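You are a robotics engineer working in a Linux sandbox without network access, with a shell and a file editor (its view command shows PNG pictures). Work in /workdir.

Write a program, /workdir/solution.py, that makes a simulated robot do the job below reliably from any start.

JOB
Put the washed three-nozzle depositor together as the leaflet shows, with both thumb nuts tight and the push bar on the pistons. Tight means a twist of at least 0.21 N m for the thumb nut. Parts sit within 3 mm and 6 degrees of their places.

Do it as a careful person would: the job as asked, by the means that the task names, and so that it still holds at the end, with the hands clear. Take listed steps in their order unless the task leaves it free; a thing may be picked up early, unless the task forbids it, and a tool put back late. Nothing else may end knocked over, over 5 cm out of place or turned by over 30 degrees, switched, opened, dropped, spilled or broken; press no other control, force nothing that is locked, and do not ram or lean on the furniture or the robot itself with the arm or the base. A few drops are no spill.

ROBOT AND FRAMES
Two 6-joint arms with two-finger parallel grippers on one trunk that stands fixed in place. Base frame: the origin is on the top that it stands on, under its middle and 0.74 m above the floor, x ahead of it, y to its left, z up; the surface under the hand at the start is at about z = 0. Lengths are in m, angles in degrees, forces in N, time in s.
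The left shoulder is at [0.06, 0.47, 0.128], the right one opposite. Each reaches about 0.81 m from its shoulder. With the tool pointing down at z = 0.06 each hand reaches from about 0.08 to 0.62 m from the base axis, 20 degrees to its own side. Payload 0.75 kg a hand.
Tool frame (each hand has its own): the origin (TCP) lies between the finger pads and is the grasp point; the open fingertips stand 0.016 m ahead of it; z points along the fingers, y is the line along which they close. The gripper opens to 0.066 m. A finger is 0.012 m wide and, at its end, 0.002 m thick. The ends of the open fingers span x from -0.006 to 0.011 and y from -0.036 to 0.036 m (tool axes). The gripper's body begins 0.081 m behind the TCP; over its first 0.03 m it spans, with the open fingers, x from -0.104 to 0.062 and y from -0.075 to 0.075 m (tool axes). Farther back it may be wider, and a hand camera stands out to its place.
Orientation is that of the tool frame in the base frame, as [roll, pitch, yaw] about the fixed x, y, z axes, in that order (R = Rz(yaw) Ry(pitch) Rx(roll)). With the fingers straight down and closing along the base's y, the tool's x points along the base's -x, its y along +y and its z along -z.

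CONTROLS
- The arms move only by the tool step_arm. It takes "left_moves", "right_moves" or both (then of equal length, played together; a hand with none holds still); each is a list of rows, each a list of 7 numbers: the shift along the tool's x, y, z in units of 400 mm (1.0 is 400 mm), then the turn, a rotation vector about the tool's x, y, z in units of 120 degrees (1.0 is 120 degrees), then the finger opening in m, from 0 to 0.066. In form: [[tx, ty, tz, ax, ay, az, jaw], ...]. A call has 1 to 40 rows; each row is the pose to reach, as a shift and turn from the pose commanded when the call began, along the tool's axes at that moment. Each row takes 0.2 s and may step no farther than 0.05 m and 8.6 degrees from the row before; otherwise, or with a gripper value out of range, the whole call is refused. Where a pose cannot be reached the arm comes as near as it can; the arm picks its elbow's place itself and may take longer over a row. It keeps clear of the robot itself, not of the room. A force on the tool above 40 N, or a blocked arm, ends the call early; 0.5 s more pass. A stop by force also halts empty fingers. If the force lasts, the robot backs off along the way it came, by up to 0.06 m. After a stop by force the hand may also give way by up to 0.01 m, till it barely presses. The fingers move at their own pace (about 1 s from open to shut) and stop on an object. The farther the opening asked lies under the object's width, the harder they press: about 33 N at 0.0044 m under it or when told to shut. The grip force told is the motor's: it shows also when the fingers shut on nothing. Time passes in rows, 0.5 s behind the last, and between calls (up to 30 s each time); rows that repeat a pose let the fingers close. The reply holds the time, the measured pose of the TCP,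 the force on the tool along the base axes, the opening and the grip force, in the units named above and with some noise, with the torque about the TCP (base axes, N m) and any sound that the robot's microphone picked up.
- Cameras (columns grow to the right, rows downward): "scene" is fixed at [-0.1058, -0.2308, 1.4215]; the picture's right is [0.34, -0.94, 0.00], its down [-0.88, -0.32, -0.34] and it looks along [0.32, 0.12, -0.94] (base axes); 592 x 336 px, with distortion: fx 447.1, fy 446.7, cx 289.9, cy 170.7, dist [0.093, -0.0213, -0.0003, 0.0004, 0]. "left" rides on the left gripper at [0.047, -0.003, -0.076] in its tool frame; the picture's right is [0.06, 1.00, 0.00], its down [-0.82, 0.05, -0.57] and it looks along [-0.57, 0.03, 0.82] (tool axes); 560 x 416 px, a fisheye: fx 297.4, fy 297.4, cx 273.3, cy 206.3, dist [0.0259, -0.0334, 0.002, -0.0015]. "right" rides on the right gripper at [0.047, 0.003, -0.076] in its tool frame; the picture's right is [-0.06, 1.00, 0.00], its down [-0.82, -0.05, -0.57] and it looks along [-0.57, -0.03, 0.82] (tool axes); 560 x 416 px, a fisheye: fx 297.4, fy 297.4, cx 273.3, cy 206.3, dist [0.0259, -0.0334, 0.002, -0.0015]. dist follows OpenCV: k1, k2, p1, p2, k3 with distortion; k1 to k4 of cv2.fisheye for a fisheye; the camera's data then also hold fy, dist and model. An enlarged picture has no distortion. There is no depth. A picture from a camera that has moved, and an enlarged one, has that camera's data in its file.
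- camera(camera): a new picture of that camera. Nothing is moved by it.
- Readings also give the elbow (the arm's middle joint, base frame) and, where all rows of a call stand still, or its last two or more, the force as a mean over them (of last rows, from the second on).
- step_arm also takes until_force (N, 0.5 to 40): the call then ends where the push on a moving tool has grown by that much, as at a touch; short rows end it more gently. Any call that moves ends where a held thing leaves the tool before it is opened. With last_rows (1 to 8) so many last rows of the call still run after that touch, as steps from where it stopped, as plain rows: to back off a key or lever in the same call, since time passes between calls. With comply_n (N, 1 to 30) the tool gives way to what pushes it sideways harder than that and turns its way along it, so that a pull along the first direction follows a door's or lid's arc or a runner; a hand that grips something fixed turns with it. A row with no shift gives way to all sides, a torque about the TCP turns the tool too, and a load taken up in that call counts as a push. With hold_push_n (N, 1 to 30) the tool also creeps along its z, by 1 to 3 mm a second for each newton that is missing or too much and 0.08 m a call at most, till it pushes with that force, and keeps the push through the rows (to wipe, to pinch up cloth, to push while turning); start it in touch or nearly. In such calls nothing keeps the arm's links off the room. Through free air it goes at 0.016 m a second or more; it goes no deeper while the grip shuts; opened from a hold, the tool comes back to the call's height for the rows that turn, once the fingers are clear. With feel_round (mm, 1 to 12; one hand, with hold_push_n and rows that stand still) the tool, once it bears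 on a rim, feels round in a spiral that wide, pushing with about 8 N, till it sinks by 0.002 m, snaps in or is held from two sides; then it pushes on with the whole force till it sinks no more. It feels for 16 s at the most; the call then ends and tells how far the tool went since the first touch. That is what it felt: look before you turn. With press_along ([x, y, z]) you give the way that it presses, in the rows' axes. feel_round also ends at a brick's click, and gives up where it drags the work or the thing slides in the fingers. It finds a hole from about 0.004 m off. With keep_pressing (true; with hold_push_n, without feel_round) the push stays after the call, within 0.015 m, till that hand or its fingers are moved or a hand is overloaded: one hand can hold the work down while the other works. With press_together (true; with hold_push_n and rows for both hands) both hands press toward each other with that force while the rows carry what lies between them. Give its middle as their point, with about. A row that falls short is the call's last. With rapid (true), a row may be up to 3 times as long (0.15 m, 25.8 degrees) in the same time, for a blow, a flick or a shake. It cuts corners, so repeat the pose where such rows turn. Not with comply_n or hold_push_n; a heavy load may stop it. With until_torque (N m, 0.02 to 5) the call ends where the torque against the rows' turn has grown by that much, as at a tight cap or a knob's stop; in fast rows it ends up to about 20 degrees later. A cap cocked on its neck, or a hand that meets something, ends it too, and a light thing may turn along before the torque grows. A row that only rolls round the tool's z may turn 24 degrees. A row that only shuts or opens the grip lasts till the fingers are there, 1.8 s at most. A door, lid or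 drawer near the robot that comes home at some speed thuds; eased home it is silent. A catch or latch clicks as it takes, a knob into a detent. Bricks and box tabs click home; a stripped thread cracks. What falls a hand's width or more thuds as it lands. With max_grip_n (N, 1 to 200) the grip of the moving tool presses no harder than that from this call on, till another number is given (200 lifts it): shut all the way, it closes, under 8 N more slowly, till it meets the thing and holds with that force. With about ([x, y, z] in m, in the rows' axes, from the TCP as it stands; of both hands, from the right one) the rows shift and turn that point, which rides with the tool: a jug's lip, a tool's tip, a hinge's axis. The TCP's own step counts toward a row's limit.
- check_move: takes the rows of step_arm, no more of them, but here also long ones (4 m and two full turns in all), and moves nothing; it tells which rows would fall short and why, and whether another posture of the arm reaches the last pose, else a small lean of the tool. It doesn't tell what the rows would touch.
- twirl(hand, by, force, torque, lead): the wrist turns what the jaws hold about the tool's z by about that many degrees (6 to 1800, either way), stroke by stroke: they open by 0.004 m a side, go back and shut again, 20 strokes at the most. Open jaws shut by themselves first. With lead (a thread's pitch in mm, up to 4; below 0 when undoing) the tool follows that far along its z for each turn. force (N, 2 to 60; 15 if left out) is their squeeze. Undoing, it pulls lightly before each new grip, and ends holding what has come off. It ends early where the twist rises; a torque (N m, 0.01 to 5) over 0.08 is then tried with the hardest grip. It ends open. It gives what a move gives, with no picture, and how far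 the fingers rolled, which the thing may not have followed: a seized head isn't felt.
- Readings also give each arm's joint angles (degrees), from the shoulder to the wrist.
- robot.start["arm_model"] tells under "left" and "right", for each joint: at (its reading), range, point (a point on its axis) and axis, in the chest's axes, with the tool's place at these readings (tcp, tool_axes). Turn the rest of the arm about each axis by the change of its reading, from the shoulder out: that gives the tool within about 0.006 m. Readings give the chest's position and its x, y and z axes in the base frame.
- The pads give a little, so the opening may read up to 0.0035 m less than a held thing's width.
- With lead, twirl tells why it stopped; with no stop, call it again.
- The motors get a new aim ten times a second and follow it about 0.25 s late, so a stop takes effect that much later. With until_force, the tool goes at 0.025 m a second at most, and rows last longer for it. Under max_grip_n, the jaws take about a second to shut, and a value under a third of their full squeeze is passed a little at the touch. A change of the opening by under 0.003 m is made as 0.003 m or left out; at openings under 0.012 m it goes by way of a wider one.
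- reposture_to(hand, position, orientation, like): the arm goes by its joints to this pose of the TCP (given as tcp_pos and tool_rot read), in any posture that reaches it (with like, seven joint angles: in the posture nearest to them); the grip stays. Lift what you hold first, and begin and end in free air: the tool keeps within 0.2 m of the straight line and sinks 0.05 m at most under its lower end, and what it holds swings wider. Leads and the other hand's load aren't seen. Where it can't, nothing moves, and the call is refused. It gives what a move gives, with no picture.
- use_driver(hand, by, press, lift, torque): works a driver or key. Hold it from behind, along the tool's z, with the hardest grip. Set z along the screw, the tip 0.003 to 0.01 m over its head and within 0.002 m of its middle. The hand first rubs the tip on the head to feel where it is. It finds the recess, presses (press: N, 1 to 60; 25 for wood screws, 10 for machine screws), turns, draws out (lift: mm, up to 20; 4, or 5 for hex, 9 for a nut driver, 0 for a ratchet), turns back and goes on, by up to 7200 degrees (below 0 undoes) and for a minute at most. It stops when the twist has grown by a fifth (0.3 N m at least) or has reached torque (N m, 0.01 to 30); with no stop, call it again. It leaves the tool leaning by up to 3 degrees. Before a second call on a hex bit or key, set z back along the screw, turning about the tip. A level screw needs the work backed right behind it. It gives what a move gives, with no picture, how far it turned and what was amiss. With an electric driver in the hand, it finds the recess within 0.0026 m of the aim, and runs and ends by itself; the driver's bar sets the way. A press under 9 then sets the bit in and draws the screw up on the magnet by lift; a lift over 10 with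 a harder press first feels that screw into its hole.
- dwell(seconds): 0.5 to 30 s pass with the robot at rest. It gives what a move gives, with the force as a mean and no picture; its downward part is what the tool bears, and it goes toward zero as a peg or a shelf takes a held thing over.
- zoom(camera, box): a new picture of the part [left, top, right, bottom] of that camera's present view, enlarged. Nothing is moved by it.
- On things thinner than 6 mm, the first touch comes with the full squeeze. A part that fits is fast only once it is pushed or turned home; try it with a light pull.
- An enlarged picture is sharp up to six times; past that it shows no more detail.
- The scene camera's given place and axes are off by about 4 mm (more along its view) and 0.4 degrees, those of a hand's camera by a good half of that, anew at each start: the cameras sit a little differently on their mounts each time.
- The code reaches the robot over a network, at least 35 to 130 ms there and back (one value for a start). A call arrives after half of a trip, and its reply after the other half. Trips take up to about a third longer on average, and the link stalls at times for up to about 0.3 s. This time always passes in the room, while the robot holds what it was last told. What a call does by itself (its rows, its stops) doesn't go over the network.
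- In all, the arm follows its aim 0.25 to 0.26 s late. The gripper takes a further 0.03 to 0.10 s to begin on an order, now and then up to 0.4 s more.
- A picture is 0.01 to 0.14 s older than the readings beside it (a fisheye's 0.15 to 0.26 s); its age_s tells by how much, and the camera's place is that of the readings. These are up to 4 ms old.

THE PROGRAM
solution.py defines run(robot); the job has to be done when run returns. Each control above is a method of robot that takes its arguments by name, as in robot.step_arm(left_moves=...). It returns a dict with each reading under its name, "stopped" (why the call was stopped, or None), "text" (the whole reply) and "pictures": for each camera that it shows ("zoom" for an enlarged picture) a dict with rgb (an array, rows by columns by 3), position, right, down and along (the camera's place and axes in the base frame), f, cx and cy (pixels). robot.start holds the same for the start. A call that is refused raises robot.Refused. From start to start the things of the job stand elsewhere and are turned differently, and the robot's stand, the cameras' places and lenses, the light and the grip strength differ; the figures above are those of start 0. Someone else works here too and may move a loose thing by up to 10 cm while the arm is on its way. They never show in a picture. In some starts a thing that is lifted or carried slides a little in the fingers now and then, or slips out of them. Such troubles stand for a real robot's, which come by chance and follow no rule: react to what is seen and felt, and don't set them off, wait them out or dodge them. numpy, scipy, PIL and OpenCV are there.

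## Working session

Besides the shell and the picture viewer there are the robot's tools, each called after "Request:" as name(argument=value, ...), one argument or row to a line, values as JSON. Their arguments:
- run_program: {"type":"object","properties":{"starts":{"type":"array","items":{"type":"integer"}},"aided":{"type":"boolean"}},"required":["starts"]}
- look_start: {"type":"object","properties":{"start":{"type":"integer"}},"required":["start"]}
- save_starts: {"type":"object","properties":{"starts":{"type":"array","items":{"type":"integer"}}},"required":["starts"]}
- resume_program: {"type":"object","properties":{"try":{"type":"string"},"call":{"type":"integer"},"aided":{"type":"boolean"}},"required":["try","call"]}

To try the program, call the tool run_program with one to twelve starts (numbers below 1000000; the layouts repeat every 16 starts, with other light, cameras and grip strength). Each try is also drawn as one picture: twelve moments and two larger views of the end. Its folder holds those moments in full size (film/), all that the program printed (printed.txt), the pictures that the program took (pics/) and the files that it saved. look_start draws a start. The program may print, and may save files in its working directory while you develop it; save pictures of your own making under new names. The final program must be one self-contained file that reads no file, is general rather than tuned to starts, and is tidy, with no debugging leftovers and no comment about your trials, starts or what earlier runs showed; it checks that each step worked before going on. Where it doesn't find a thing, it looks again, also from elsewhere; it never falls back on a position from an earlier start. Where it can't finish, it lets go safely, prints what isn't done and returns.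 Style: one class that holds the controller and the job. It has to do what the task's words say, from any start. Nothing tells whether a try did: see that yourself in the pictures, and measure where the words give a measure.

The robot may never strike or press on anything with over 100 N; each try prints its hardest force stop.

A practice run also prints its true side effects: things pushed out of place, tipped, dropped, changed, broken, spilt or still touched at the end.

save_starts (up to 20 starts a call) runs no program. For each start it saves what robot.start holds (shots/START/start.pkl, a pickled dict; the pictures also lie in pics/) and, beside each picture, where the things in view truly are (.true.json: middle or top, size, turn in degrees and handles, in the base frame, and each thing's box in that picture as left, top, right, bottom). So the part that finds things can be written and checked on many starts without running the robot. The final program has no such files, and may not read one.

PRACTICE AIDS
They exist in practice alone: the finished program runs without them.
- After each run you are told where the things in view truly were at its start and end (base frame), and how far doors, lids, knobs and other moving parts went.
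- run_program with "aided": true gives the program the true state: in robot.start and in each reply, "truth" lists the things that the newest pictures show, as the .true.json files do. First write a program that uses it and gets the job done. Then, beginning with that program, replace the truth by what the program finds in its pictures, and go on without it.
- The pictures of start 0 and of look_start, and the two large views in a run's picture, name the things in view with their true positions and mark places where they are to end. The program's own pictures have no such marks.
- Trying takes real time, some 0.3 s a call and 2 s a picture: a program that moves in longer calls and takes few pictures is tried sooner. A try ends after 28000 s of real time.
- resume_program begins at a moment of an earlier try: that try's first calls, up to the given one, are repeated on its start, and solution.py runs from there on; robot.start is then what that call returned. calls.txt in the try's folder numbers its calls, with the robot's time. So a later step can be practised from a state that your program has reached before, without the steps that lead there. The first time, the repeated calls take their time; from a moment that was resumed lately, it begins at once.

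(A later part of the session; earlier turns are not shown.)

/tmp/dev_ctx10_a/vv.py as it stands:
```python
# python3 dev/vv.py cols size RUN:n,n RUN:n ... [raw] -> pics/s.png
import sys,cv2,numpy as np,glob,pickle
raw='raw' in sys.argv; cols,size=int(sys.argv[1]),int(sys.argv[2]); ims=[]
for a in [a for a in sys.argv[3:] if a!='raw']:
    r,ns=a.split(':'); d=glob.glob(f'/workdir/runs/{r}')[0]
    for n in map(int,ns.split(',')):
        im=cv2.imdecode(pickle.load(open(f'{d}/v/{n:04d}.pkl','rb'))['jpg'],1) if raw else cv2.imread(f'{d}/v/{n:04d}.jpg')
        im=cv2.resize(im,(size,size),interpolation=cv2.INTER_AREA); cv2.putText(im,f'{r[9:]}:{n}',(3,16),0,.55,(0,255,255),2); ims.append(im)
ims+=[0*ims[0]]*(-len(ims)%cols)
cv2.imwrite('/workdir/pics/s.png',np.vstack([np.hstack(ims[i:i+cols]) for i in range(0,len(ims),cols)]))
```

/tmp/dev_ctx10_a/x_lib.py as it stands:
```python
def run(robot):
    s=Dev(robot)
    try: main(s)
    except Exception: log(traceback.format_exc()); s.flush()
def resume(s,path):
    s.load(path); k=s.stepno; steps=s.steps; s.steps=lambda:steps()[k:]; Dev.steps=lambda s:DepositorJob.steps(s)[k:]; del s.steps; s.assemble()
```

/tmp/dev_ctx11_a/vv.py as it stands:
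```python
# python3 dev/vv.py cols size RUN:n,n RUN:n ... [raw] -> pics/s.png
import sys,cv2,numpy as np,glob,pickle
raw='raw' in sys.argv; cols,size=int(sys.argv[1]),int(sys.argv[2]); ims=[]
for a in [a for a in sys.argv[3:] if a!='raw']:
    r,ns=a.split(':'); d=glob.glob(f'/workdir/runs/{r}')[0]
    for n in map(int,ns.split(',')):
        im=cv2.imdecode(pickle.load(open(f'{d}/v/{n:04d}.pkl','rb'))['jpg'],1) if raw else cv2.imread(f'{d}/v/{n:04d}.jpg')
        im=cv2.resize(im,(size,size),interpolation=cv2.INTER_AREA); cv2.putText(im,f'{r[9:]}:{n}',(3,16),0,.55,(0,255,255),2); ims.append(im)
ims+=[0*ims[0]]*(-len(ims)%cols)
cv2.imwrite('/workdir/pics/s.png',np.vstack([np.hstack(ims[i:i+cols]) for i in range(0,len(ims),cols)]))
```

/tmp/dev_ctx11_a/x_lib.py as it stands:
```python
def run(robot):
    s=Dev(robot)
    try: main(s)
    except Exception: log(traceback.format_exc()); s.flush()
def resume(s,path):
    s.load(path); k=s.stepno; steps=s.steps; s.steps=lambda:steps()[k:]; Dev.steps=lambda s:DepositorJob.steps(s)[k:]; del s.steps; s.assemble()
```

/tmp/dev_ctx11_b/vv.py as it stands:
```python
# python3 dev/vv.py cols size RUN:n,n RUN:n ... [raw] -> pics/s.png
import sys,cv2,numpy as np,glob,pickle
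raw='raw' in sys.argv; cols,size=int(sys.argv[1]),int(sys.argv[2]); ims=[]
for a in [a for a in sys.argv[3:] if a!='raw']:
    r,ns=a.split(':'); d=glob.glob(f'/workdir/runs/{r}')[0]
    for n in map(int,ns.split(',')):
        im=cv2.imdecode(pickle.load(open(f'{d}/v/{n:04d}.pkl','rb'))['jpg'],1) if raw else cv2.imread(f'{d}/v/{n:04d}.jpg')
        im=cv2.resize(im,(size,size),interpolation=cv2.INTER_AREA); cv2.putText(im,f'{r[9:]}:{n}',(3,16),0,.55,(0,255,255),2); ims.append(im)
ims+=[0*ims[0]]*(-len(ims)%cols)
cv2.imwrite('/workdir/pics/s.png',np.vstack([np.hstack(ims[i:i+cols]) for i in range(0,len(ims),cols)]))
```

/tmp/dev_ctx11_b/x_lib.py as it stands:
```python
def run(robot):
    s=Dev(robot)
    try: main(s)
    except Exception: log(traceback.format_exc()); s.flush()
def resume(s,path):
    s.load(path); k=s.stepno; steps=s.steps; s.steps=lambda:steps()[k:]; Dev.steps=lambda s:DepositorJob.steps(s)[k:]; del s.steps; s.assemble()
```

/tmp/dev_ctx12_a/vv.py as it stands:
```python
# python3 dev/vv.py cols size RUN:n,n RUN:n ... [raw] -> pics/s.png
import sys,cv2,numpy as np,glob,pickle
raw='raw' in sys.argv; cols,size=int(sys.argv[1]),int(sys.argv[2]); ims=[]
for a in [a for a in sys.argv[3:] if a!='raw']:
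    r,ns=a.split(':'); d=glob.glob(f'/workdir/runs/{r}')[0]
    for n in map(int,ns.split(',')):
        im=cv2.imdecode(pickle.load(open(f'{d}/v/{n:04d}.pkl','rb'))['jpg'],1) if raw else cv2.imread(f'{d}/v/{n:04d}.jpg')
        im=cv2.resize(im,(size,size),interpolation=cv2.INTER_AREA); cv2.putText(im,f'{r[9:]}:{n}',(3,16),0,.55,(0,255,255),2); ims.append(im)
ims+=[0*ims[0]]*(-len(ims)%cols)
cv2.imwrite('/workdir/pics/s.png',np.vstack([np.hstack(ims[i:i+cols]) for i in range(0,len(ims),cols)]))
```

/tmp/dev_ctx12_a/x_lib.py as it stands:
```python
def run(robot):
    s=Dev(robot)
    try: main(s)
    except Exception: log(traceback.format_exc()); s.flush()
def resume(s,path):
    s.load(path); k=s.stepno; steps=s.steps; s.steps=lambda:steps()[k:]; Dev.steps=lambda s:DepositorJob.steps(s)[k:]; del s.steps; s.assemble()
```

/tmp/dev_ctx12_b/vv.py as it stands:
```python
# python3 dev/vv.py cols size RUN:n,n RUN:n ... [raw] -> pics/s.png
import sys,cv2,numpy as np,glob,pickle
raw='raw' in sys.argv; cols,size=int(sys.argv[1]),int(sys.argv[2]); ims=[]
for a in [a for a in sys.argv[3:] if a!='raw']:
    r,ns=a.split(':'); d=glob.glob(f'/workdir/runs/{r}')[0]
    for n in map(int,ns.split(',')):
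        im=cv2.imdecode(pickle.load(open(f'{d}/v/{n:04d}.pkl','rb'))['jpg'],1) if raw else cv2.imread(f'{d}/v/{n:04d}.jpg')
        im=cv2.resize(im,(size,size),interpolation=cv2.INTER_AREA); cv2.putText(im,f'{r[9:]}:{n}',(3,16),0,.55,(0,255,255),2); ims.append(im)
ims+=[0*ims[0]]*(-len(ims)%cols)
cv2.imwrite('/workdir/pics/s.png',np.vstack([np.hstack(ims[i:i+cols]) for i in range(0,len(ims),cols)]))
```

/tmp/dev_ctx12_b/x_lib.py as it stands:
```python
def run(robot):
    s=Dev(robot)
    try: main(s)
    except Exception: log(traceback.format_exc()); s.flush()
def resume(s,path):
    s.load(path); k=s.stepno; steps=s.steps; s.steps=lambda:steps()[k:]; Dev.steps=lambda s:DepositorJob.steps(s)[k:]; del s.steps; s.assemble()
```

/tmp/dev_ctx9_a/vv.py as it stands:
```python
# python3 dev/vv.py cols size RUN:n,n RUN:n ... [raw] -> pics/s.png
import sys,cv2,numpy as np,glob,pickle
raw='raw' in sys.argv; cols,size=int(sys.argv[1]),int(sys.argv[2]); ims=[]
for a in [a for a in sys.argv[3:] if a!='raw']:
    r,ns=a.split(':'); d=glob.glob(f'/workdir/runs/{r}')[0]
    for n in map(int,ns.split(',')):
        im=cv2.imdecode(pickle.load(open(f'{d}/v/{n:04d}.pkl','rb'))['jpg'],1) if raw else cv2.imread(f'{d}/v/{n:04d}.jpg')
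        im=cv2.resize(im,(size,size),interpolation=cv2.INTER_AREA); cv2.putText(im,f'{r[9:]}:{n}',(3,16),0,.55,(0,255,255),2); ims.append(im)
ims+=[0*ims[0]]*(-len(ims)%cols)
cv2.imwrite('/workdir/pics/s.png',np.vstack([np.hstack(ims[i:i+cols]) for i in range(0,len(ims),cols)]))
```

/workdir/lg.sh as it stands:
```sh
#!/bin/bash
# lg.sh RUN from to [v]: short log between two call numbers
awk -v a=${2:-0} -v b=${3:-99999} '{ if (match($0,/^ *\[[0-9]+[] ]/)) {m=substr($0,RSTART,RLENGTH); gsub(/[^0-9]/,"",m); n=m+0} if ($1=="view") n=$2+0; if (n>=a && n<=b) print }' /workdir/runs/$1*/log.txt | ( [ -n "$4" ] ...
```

```bash
cd /workdir && cat > lv.sh <<'E'
#!/bin/bash
# lv.sh RUN from to: compact log with views
W=900 ./lg.sh $1 $2 $3 v | sed -E 's/\(\S+ \S+ (\S+)\.[0-9]\|(\S+)\)/\1|\2/g; s/barrel d/bd/; s/piston d/pd/; s/clamp pl/pl/; s/ (left|right) f[0-9]+//; s/ view / v/; s/step_arm: stops so far.*/FORCE STOP/' | awk '/wiggled/{printf "w%s ",$NF; next} {print}' | cut -c1-${W:-200}
E
chmod +x lv.sh; ./lv.sh 051_start77 412 530 | cut -c1-150; echo; ./lv.sh 051_start77 697 870
```

```text
[412 t528] SEAT True thumb nut est [410.94 101.78 166.12] tilt 0.0 yaw 24.9 T[0.411, 0.103, 0.166] tilt 0 yaw -89.0
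 v412 bd:0.91(0.8,0.2) frame:0.58(2.2,0.3) pl:0.74(0.5,0.1) thumb nu:0.66(0.5,0.2)
[412 t528] saved step6.pkl
 v415 bd:0.75(0.9,0.1) frame:0.84(1.7,0.3) pl:0.56(1.3,0.2)
 v421 bd:0.75(0.2,0.0) frame:0.80(0.3,0.1) pl:0.64(0.2,0.1)
[429 t554] stroke left 319 of 320 gap 6.4 twist 0.06 w 26.9 [0.226, 0.016, 0.166] tilt 0 yaw 92.0
 v434 bd:0.70(0.2,0.0) frame:0.71(2.8,0.7) pl:0.56(0.2,0.2)
[442 t571] stroke left 320 of 320 gap 5.3 twist 0.08 w 26.9 [0.223, 0.018, 0.165] tilt 0 yaw 154.0
 v447 bd:0.80(0.5,0.1) frame:0.77(2.1,0.9) pl:0.65(0.2,0.1)
[455 t588] stroke left 319 of 320 gap 4.2 twist 0.05 w 26.9 [0.22, 0.021, 0.164] tilt 0 yaw -161.0
 v460 bd:0.81(0.2,0.0) frame:0.78(0.2,0.1) pl:0.59(0.1,0.0)
[468 t605] stroke left 319 of 320 gap 3.1 twist 0.06 w 26.9 [0.22, 0.021, 0.163] tilt 0 yaw -117.0
 v473 bd:0.79(0.2,0.0) frame:0.74(1.1,0.6) pl:0.55(0.1,0.1)
[479 t620] stroke left 319 of 320 gap 2.0 twist 0.08 w 26.9 [0.221, 0.019, 0.162] tilt 0 yaw -70.0
 v484 bd:0.75(0.2,0.0) frame:0.73(2.2,0.5) pl:0.57(0.0,0.1)
[488 t634] stroke left 319 of 320 gap 1.0 twist 0.13 w 26.9 [0.218, 0.02, 0.161] tilt 0 yaw -26.0
[493 t640] SETBACK Setback("the frame doesn't show where it was")
 v493 bd:0.54(0.1,0.0) frame:0.35(0.0,0.0) pl:0.05(0.0,0.0)
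[493 t640] saved sb493.pkl
[494 t643] SURVEY [217.75 20.04 149.95]
 v497 
 v500 
 v504 bd:0.65(2.9,0.2) pd:0.96(0.4,0.0) leaflet:0.94(1.9,0.4) frame:0.57(0.6,0.4)
[505 t659] surveyed; missing []
 v509 bd:0.82(1.2,0.1) frame:0.66(1.4,0.5) pl:0.80(1.0,0.3)
 v515 bd:0.88(0.9,0.1) frame:0.68(0.7,0.2) pl:0.67(0.6,0.1)
[520 t679] stroke left 158 of 159 gap 0.4 twist 0.02 w 26.9 [0.222, 0.056, 0.159] tilt 0 yaw -65.0
[522 t682] saved step7.pkl
 v525 bd:0.62(0.4,0.1) frame:0.71(1.0,0.3) pl:0.72(1.4,0.2)

[697 t907] PICK piston right tilt 60 z 104 cost 1.03 from [ 443.79 -295.85 7.97] 0 to [375.96 112.7 76.15] 
 v701 pd:0.69(1.6,0.1) piston:0.68(0.7,0.2)
[705 t923] picked True 0.0125
 v710 bd:0.53(2.1,0.2) frame:0.95(1.7,0.1) pl:0.70(2.2,0.2)
[711 t939] bias 1.8
 v713 bd:0.29(0.0,0.0) frame:0.97(0.5,0.1) pl:0.61(0.3,0.1) piston:0.37(6.9,2.9)
 v717 bd:0.30(0.0,0.0) frame:0.98(0.1,0.0) pl:0.50(0.1,0.0) piston:0.41(3.2,1.6)
80|1 76|-2 73|6 73|9 73|10 72|3 [727 t952] lowered 72.9 elbow 69
w0.2 w-0.1 w0.5  v733 bd:0.34(0.0,0.0) frame:0.95(0.1,0.0) pl:0.51(0.2,0.1) piston:0.27(3.3,1.5)
 v737 bd:0.36(0.4,0.1) frame:0.94(0.3,0.0) pl:0.53(0.1,0.0) piston:0.33(4.5,2.1)
78|4 75|-2 73|5 72|5 72|7 72|9 [745 t976] lowered 72.4 elbow 71
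w0.0 w0.3 w0.5  v751 bd:0.36(0.0,0.0) frame:0.97(0.0,0.0) pl:0.52(0.3,0.0) piston:0.33(13.5,3.2)
 v755 bd:0.37(2.7,0.2) frame:0.96(0.1,0.1) pl:0.76(0.8,0.0) piston:0.29(4.1,1.9)
77|3 72|5 69|5 68|3 64|3 62|5 59|6 59|9 59|6 59|10 [767 t1004] lowered 59.3 elbow 67
w0.3 59|11 58|15 59|6 [771 t1010] lowered 59.0 elbow 66
w0.6 58|17 58|18 57|21 [775 t1016] lowered 57.9 elbow 67
w1.6 56|16 55|21 53|25 52|26 [780 t1023] lowered 52.8 elbow 68
w1.5 50|19 49|27 46|28 41|30 35|31 29|33 23|33 17|33 13|31 7|34 5|34 0|34 -2|35 -5|34 [795 t1040] lowered -5.2 elbow 74
 v800 bd:0.72(3.2,0.8) frame:0.24(0.0,0.0) pl:0.58(0.3,0.3) piston:0.13(0.0,0.0)
 v803 bd:0.75(1.2,0.1) frame:0.44(2.6,0.5) pl:0.64(1.3,0.3) piston:0.16(0.0,0.0)
 v807 pd:0.63(2.2,0.2) frame:0.84(1.3,0.3) pl:0.76(0.6,0.3) piston:0.38(0.0,0.0)
[810 t1065] SEAT False piston est [374.96 112.73 167.22] tilt 0.1 yaw 20.2 T[0.376, 0.067, 0.18] tilt 55 yaw -47.0
[810 t1065] SETBACK Setback("the pdoesn't show in its place")
 v810 pd:0.62(2.5,0.2) frame:0.49(0.8,0.2) pl:0.78(1.1,0.2) piston:0.14(0.0,0.0)
[810 t1065] saved sb810.pkl
[811 t1068] SURVEY [375.37 112.94 76.2 ]
[812 t1074] LACK 0.00 9 None
 v814 
 v818 
 v822 bd:0.76(1.3,0.3) pd:0.77(1.9,0.1) leaflet:0.93(6.5,0.4) frame:0.66(0.7,0.5) barrel d:0.76(0.8,0.2) piston d:0.74(1.7,0.2) frame:0.66(0.4,0.1) hand:0.99(0.0,0.0) barrel d:0.76(0.8,0.2) piston d:0
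[824 t1099] LEAD [ 551.8 -339.44 11.66]
 v828 
 v831 
 v834 pd:0.65(2.6,0.2) frame:0.47(0.5,0.1) hand:0.96(0.0,0.0) piston d:0.65(2.2,0.2) frame:0.51(0.5,0.1) hand:0.96(0.0,0.0) piston d:0.65(1.9,0.2) frame:0.51(0.4,0.1) hand:0.96(0.0,0.0)
 v839 
 v842 
 v845 
 v848 
 v851 
 v854 
[855 t1156] LACK 0.00 9 None
 v858 
 v861 
 v864 
 v867 
 v870 
 found leaflet [613 25 133] tilt 0 sup 0.64 fill 0.79 | off 3 tilt 0
 found push bar [ 343 -252 27] tilt 0 sup 0.52 fill 0.87 | off 2 tilt 0
 found piston [ 505 -130 52] tilt 51 sup 0.60 fill 0.58 | off 2 tilt 51
 found piston [ 511 -181 53] tilt 48 sup 0.55 fill 0.59 | off 2 tilt 45
```

```bash
cd /workdir && grep -n "PICK piston\|view .*clamp pl.*piston:" runs/051_start77/log.txt | sed -E 's/.*view ([0-9]+) .*piston:(.*)/\1:\2/; s/.*\[([0-9]+) .*PICK piston (.*) cost.*/\nPICK@\1 \2/' | tr '\n' ' ' | sed 's/PICK/\nPICK/g'; python3 dev/vv.py 4 330 051_start77:701,713,751,755,484,493,800,807
```

```text
 
PICK@697 right tilt 60 z 104 713:0.37(6.9,2.9) 717:0.41(3.2,1.6) 733:0.27(3.3,1.5) 737:0.33(4.5,2.1) 751:0.33(13.5,3.2) 755:0.29(4.1,1.9) 800:0.13(0.0,0.0) 803:0.16(0.0,0.0) 807:0.38(0.0,0.0) 810:0.14(0.0,0.0)  
PICK@931 right tilt -60 z 96 945:0.73(1.1,0.4) 949:0.72(0.1,0.1) 960:0.72(4.1,2.0) 966:0.73(2.0,1.2) 977:0.73(7.1,4.1) 983:0.73(0.3,0.2) 992:0.71(4.6,2.5) 998:0.71(0.3,0.3) 1007:0.70(4.9,2.6) 1013:0.70(1.0,0.5) 1121:0.14(0.0,0.0) 1124:0.21(0.0,0.0) 1127:0.14(0.0,0.0) 1131:0.10(0.0,0.0)  
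PICK@1143 left tilt -15 z 104  
PICK@1225 left tilt -15 z 104 1239:0.37(11.3,6.6) 1245:0.52(0.5,0.2) 1254:0.55(2.2,1.0) 1258:0.57(0.6,0.2) 1268:0.53(3.9,2.1) 1274:0.54(0.8,0.3) 1283:0.52(4.0,2.2) 1287:0.58(0.9,0.3) 1297:0.67(10.0,5.7) 1300:0.65(0.3,0.2)  
PICK@1485 left tilt -30 z 104 1500:0.71(0.7,0.4) 1506:0.68(1.1,0.6) 1552:0.14(0.0,0.0) 1556:0.07(0.0,0.0) 1559:0.18(0.0,0.0) 1563:0.10(0.0,0.0)  
PICK@1575 right tilt 60 z 104 1591:0.69(2.1,1.7) 1595:0.69(0.1,0.0)  
PICK@1621 right tilt 90 z 36 1621:0.84(0.5,1.1) 
```

View /workdir/pics/s.png

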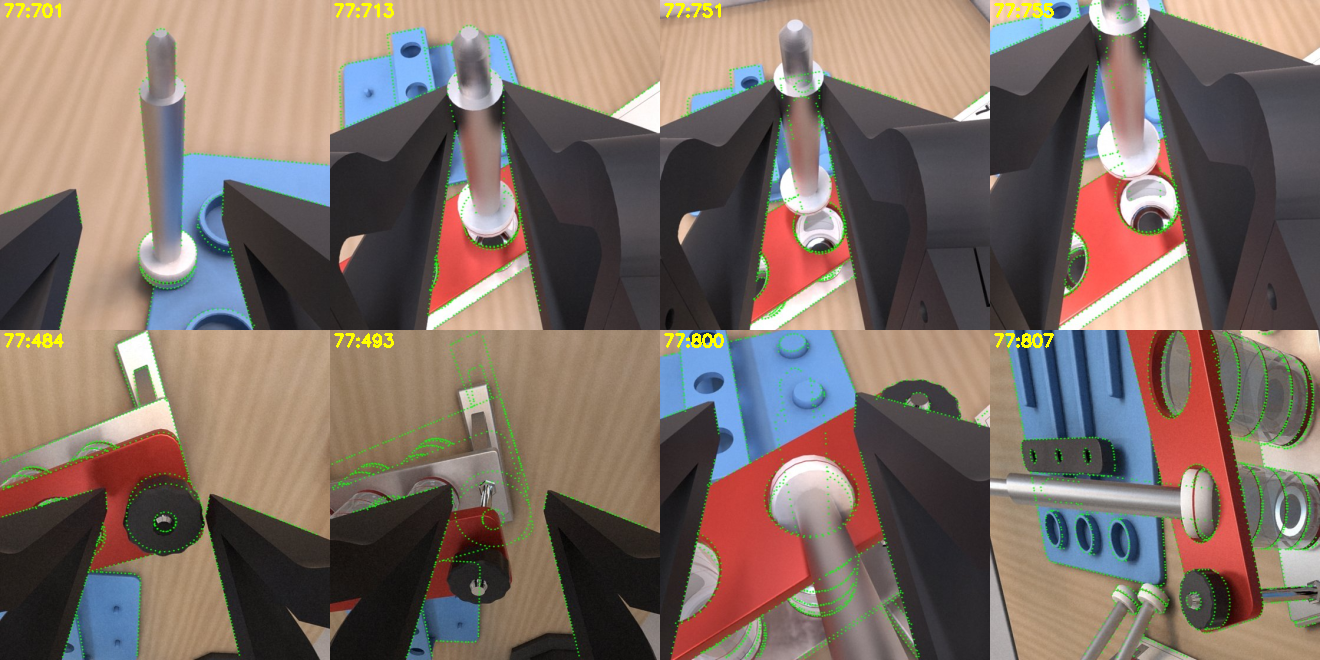

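```bash
cd /workdir && W=170 ./lv.sh 051_start77 925 966; echo ...;  W=170 ./lv.sh 051_start77 1222 1256; echo ...; W=170 ./lv.sh 051_start77 1485 1552; python3 dev/vv.py 4 330 051_start77:935,949,960,1229,1245,1300,1506,1552
```

```text
 v926 pd:0.87(0.6,0.1) frame:0.44(1.2,0.6) piston d:0.87(0.8,0.1) frame:0.46(1.0,0.2) hand:0.89(0.0,0.0) piston d:0.87(0.9,0.1) frame:0.46(0.9,0.2) hand:0.89(0.0,0.0) pis
[931 t1331] surveyed; missing ['piston']
[931 t1331] PICK piston right tilt -60 z 96 cost 1.70 from [ 462.79 -182.79 9.19] 45 to [375.94 112.01 76.1 ] 
 v934 pd:0.86(0.2,0.0) piston:0.51(0.9,0.5)
[938 t1342] picked True 0.0126
 v942 bd:0.76(3.8,0.4) pl:0.57(1.2,0.1)
 v945 bd:0.80(0.2,0.0) pl:0.63(0.4,0.1) piston:0.73(1.1,0.4)
 v949 bd:0.79(0.2,0.0) pl:0.61(0.2,0.1) piston:0.72(0.1,0.1)
85|4 84|11 84|19 [954 t1361] lowered 84.6 elbow 63
w0.8 w0.6 w1.0  v960 bd:0.78(0.2,0.0) pl:0.56(0.4,0.0) piston:0.72(4.1,2.0)
 v966 bd:0.82(0.1,0.0) frame:0.44(0.2,0.1) pl:0.59(0.3,0.1) piston:0.73(2.0,1.2)
83|15 83|10 83|18 [971 t1384] lowered 83.2 elbow 60
...
 v1224 bd:0.75(0.6,0.1) pd:0.84(1.5,0.1) frame:0.55(0.3,0.1) hand:0.97(0.0,0.0) barrel d:0.74(0.6,0.1) piston d:0.84(1.5,0.1) frame:0.55(0.3,0.1) hand:0.97(0.0,0.0) barre
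[1225 t1865] surveyed; missing []
[1225 t1865] PICK piston left tilt -15 z 104 cost 0.25 from [164.81 -47.16 0.03] 0 to [375.63 112.18 76.26] 
 v1228 pd:0.82(0.5,0.0) piston:0.75(1.0,0.1)
[1232 t1878] picked True 0.0126
 v1236 frame:0.90(1.9,0.3) pl:0.77(1.4,0.2)
 v1239 pd:0.68(2.0,0.2) frame:0.55(1.4,0.2) pl:0.67(0.4,0.1) piston:0.37(11.3,6.6)
 v1245 pd:0.80(0.4,0.0) frame:0.49(0.7,0.1) pl:0.76(0.4,0.0) piston:0.52(0.5,0.2)
82|5 82|21 [1248 t1896] lowered 82.2 elbow 63
w1.8 w0.9 w1.0  v1254 pd:0.73(0.3,0.0) frame:0.50(0.2,0.1) pl:0.73(0.3,0.0) piston:0.55(2.2,1.0)
...
[1485 t2338] surveyed; missing []
[1485 t2338] PICK piston left tilt -30 z 104 cost 0.40 from [174.38 -47.68 -0.69] 0 to [375.98 112.19 76.42] 
 v1488 pd:0.84(1.4,0.2) piston:0.79(0.6,0.2)
[1493 t2352] picked True 0.0126
 v1497 bd:0.72(0.6,0.1) frame:0.58(0.3,0.0) pl:0.74(0.8,0.1)
 v1500 bd:0.71(0.4,0.0) frame:0.61(0.1,0.0) pl:0.72(0.4,0.0) piston:0.71(0.7,0.4)
 v1506 bd:0.72(0.4,0.0) frame:0.64(0.3,0.0) pl:0.71(0.2,0.1) piston:0.68(1.1,0.6)
83|10 82|21 79|21 74|27 74|25 [1513 t2376] lowered 74.4 elbow 63
w2.9 w2.5 w3.6 64|21 63|16 62|20 61|24 55|26 51|23 41|25 38|25 [1525] step_arm: stopped in row 2 (left hand): the held thing left the tool
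[1525 t2396] SETBACK Setback('the piston slipped in the hand')
[1525 t2396] saved sb1525.pkl
 [1527] step_arm: stopped in row 1 (left hand): the held thing left the tool
 [1529] FORCE STOP
[1529 t2403] SURVEY [359.59 104.06 69.88]
 [1530] FORCE STOP
[1531 t2406] SETBACK in recover Setback('the left arm was stopped on its way: stopped in row 4 (left hand): the force on the tool passed its limit at 40 N (the readings a
[1532 t2408] SURVEY [359.59 104.06 69.88]
 [1533] FORCE STOP
 [1534] FORCE STOP
[1534 t2411] SETBACK in recover Setback('the left arm was stopped on its way: stopped in row 4 (left hand): the force on the tool passed its limit at 40 N (the readings a
[1535 t2414] SURVEY [359.59 104.06 69.88]
 [1536] FORCE STOP
[1537 t2417] SETBACK in recover Setback('the left arm was stopped on its way: stopped in row 4 (left hand): the force on the tool passed its limit at 40 N (the readings a
[1538 t2419] SURVEY [359.59 104.06 69.88]
[1539 t2426] LACK 0.00 13 None
 v1541 
 v1544 
 found piston [383 -15 11] tilt 95 sup 0.68 fill 0.49 | off 3 tilt 95
 v1548 bd:0.76(0.8,0.1) pd:0.84(0.5,0.1) frame:0.57(2.1,0.2) leaflet:0.73(2.3,0.2) barrel d:0.69(0.2,0.0) piston d:0.83(0.1,0.0) frame:0.58(0.3,0.0) hand:0.96(0.0,0.0)
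[1549 t2446] surveyed; missing []
 v1552 bd:0.73(1.2,0.1) frame:0.57(1.7,0.3) pl:0.66(1.6,0.5) piston:0.14(0.0,0.0)[ WARN:0@0.017] global loadsave.cpp:275 findDecoder imread_('/workdir/runs/051_start77/v/0935.jpg'): can't open/read file: check file path/integrity
Traceback (most recent call last):
  File "/workdir/dev/vv.py", line 8, in <module>
    im=cv2.resize(im,(size,size),interpolation=cv2.INTER_AREA); cv2.putText(im,f'{r[9:]}:{n}',(3,16),0,.55,(0,255,255),2); ims.append(im)
cv2.error: OpenCV(4.12.0) /io/opencv/modules/imgproc/src/resize.cpp:4208: error: (-215:Assertion failed) !ssize.empty() in function 'resize'
```

View /workdir/pics/s.png

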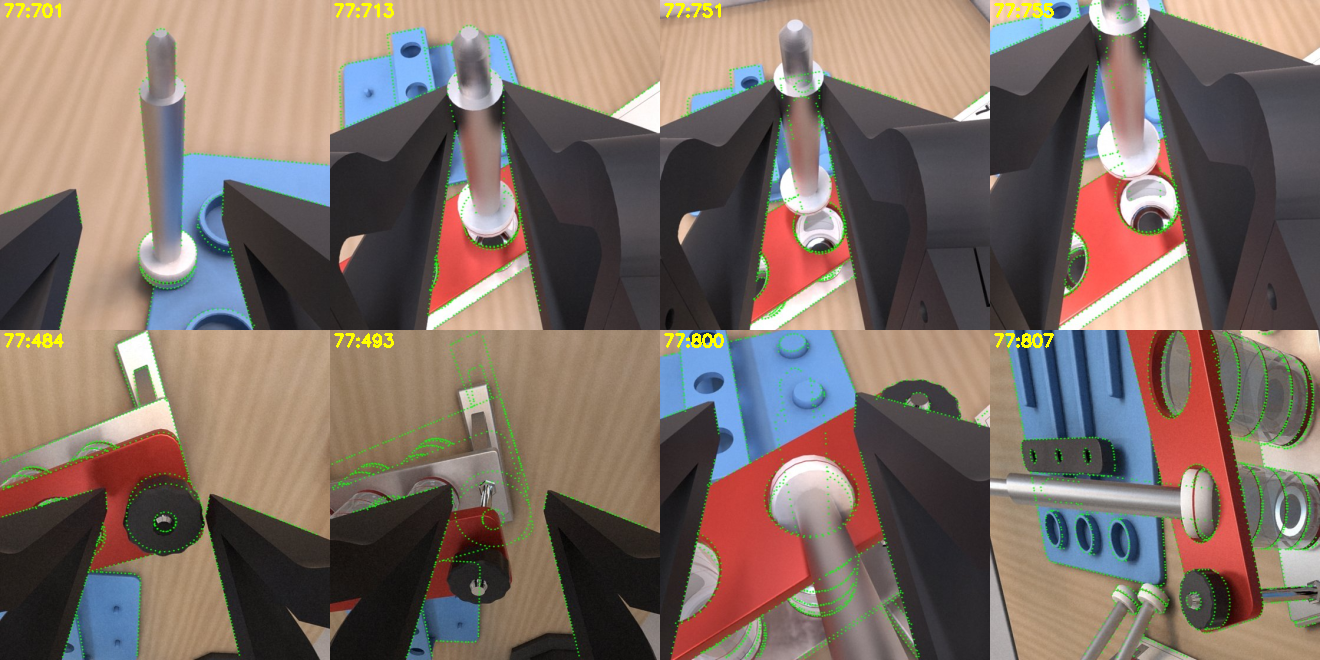

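```bash
cd /workdir; ls; wc -l dev/[a-k]_*.py; cat build.sh; ls runs | tail -12
```

```text
__pycache__
build.sh
det.sh
dev
lg.sh
lv.sh
pics
runs
sb.sh
shots
solution.py
start0
tab.py
   209 dev/a_geom.py
   144 dev/b_parts.py
   204 dev/c_vision.py
   117 dev/d_arm.py
   246 dev/e_find.py
    78 dev/f_grips.py
   370 dev/g_core.py
   381 dev/h_moves.py
   156 dev/i_find.py
   300 dev/j_job.py
     4 dev/k_run.py
  2209 total
#!/bin/bash
# build.sh [experiment]: with an argument adds the dev wrapper and dev/x_<name>.py
cd /workdir/dev
cat a_geom.py b_parts.py c_vision.py d_arm.py e_find.py f_grips.py g_core.py h_moves.py i_find.py j_job.py > ../solution.py 2>/dev/null
if [ -n "$1" ]; then cat z_dev.py x_lib.py x_$1.py >> ../solution.py; else cat k_run.py >> ../solution.py; fi
python3 -m py_compile ../solution.py
050_start72
050_start73
050_start74
050_start75
050_start76
050_start77
051_start63
051_start72
051_start73
051_start75
051_start76
051_start77
```

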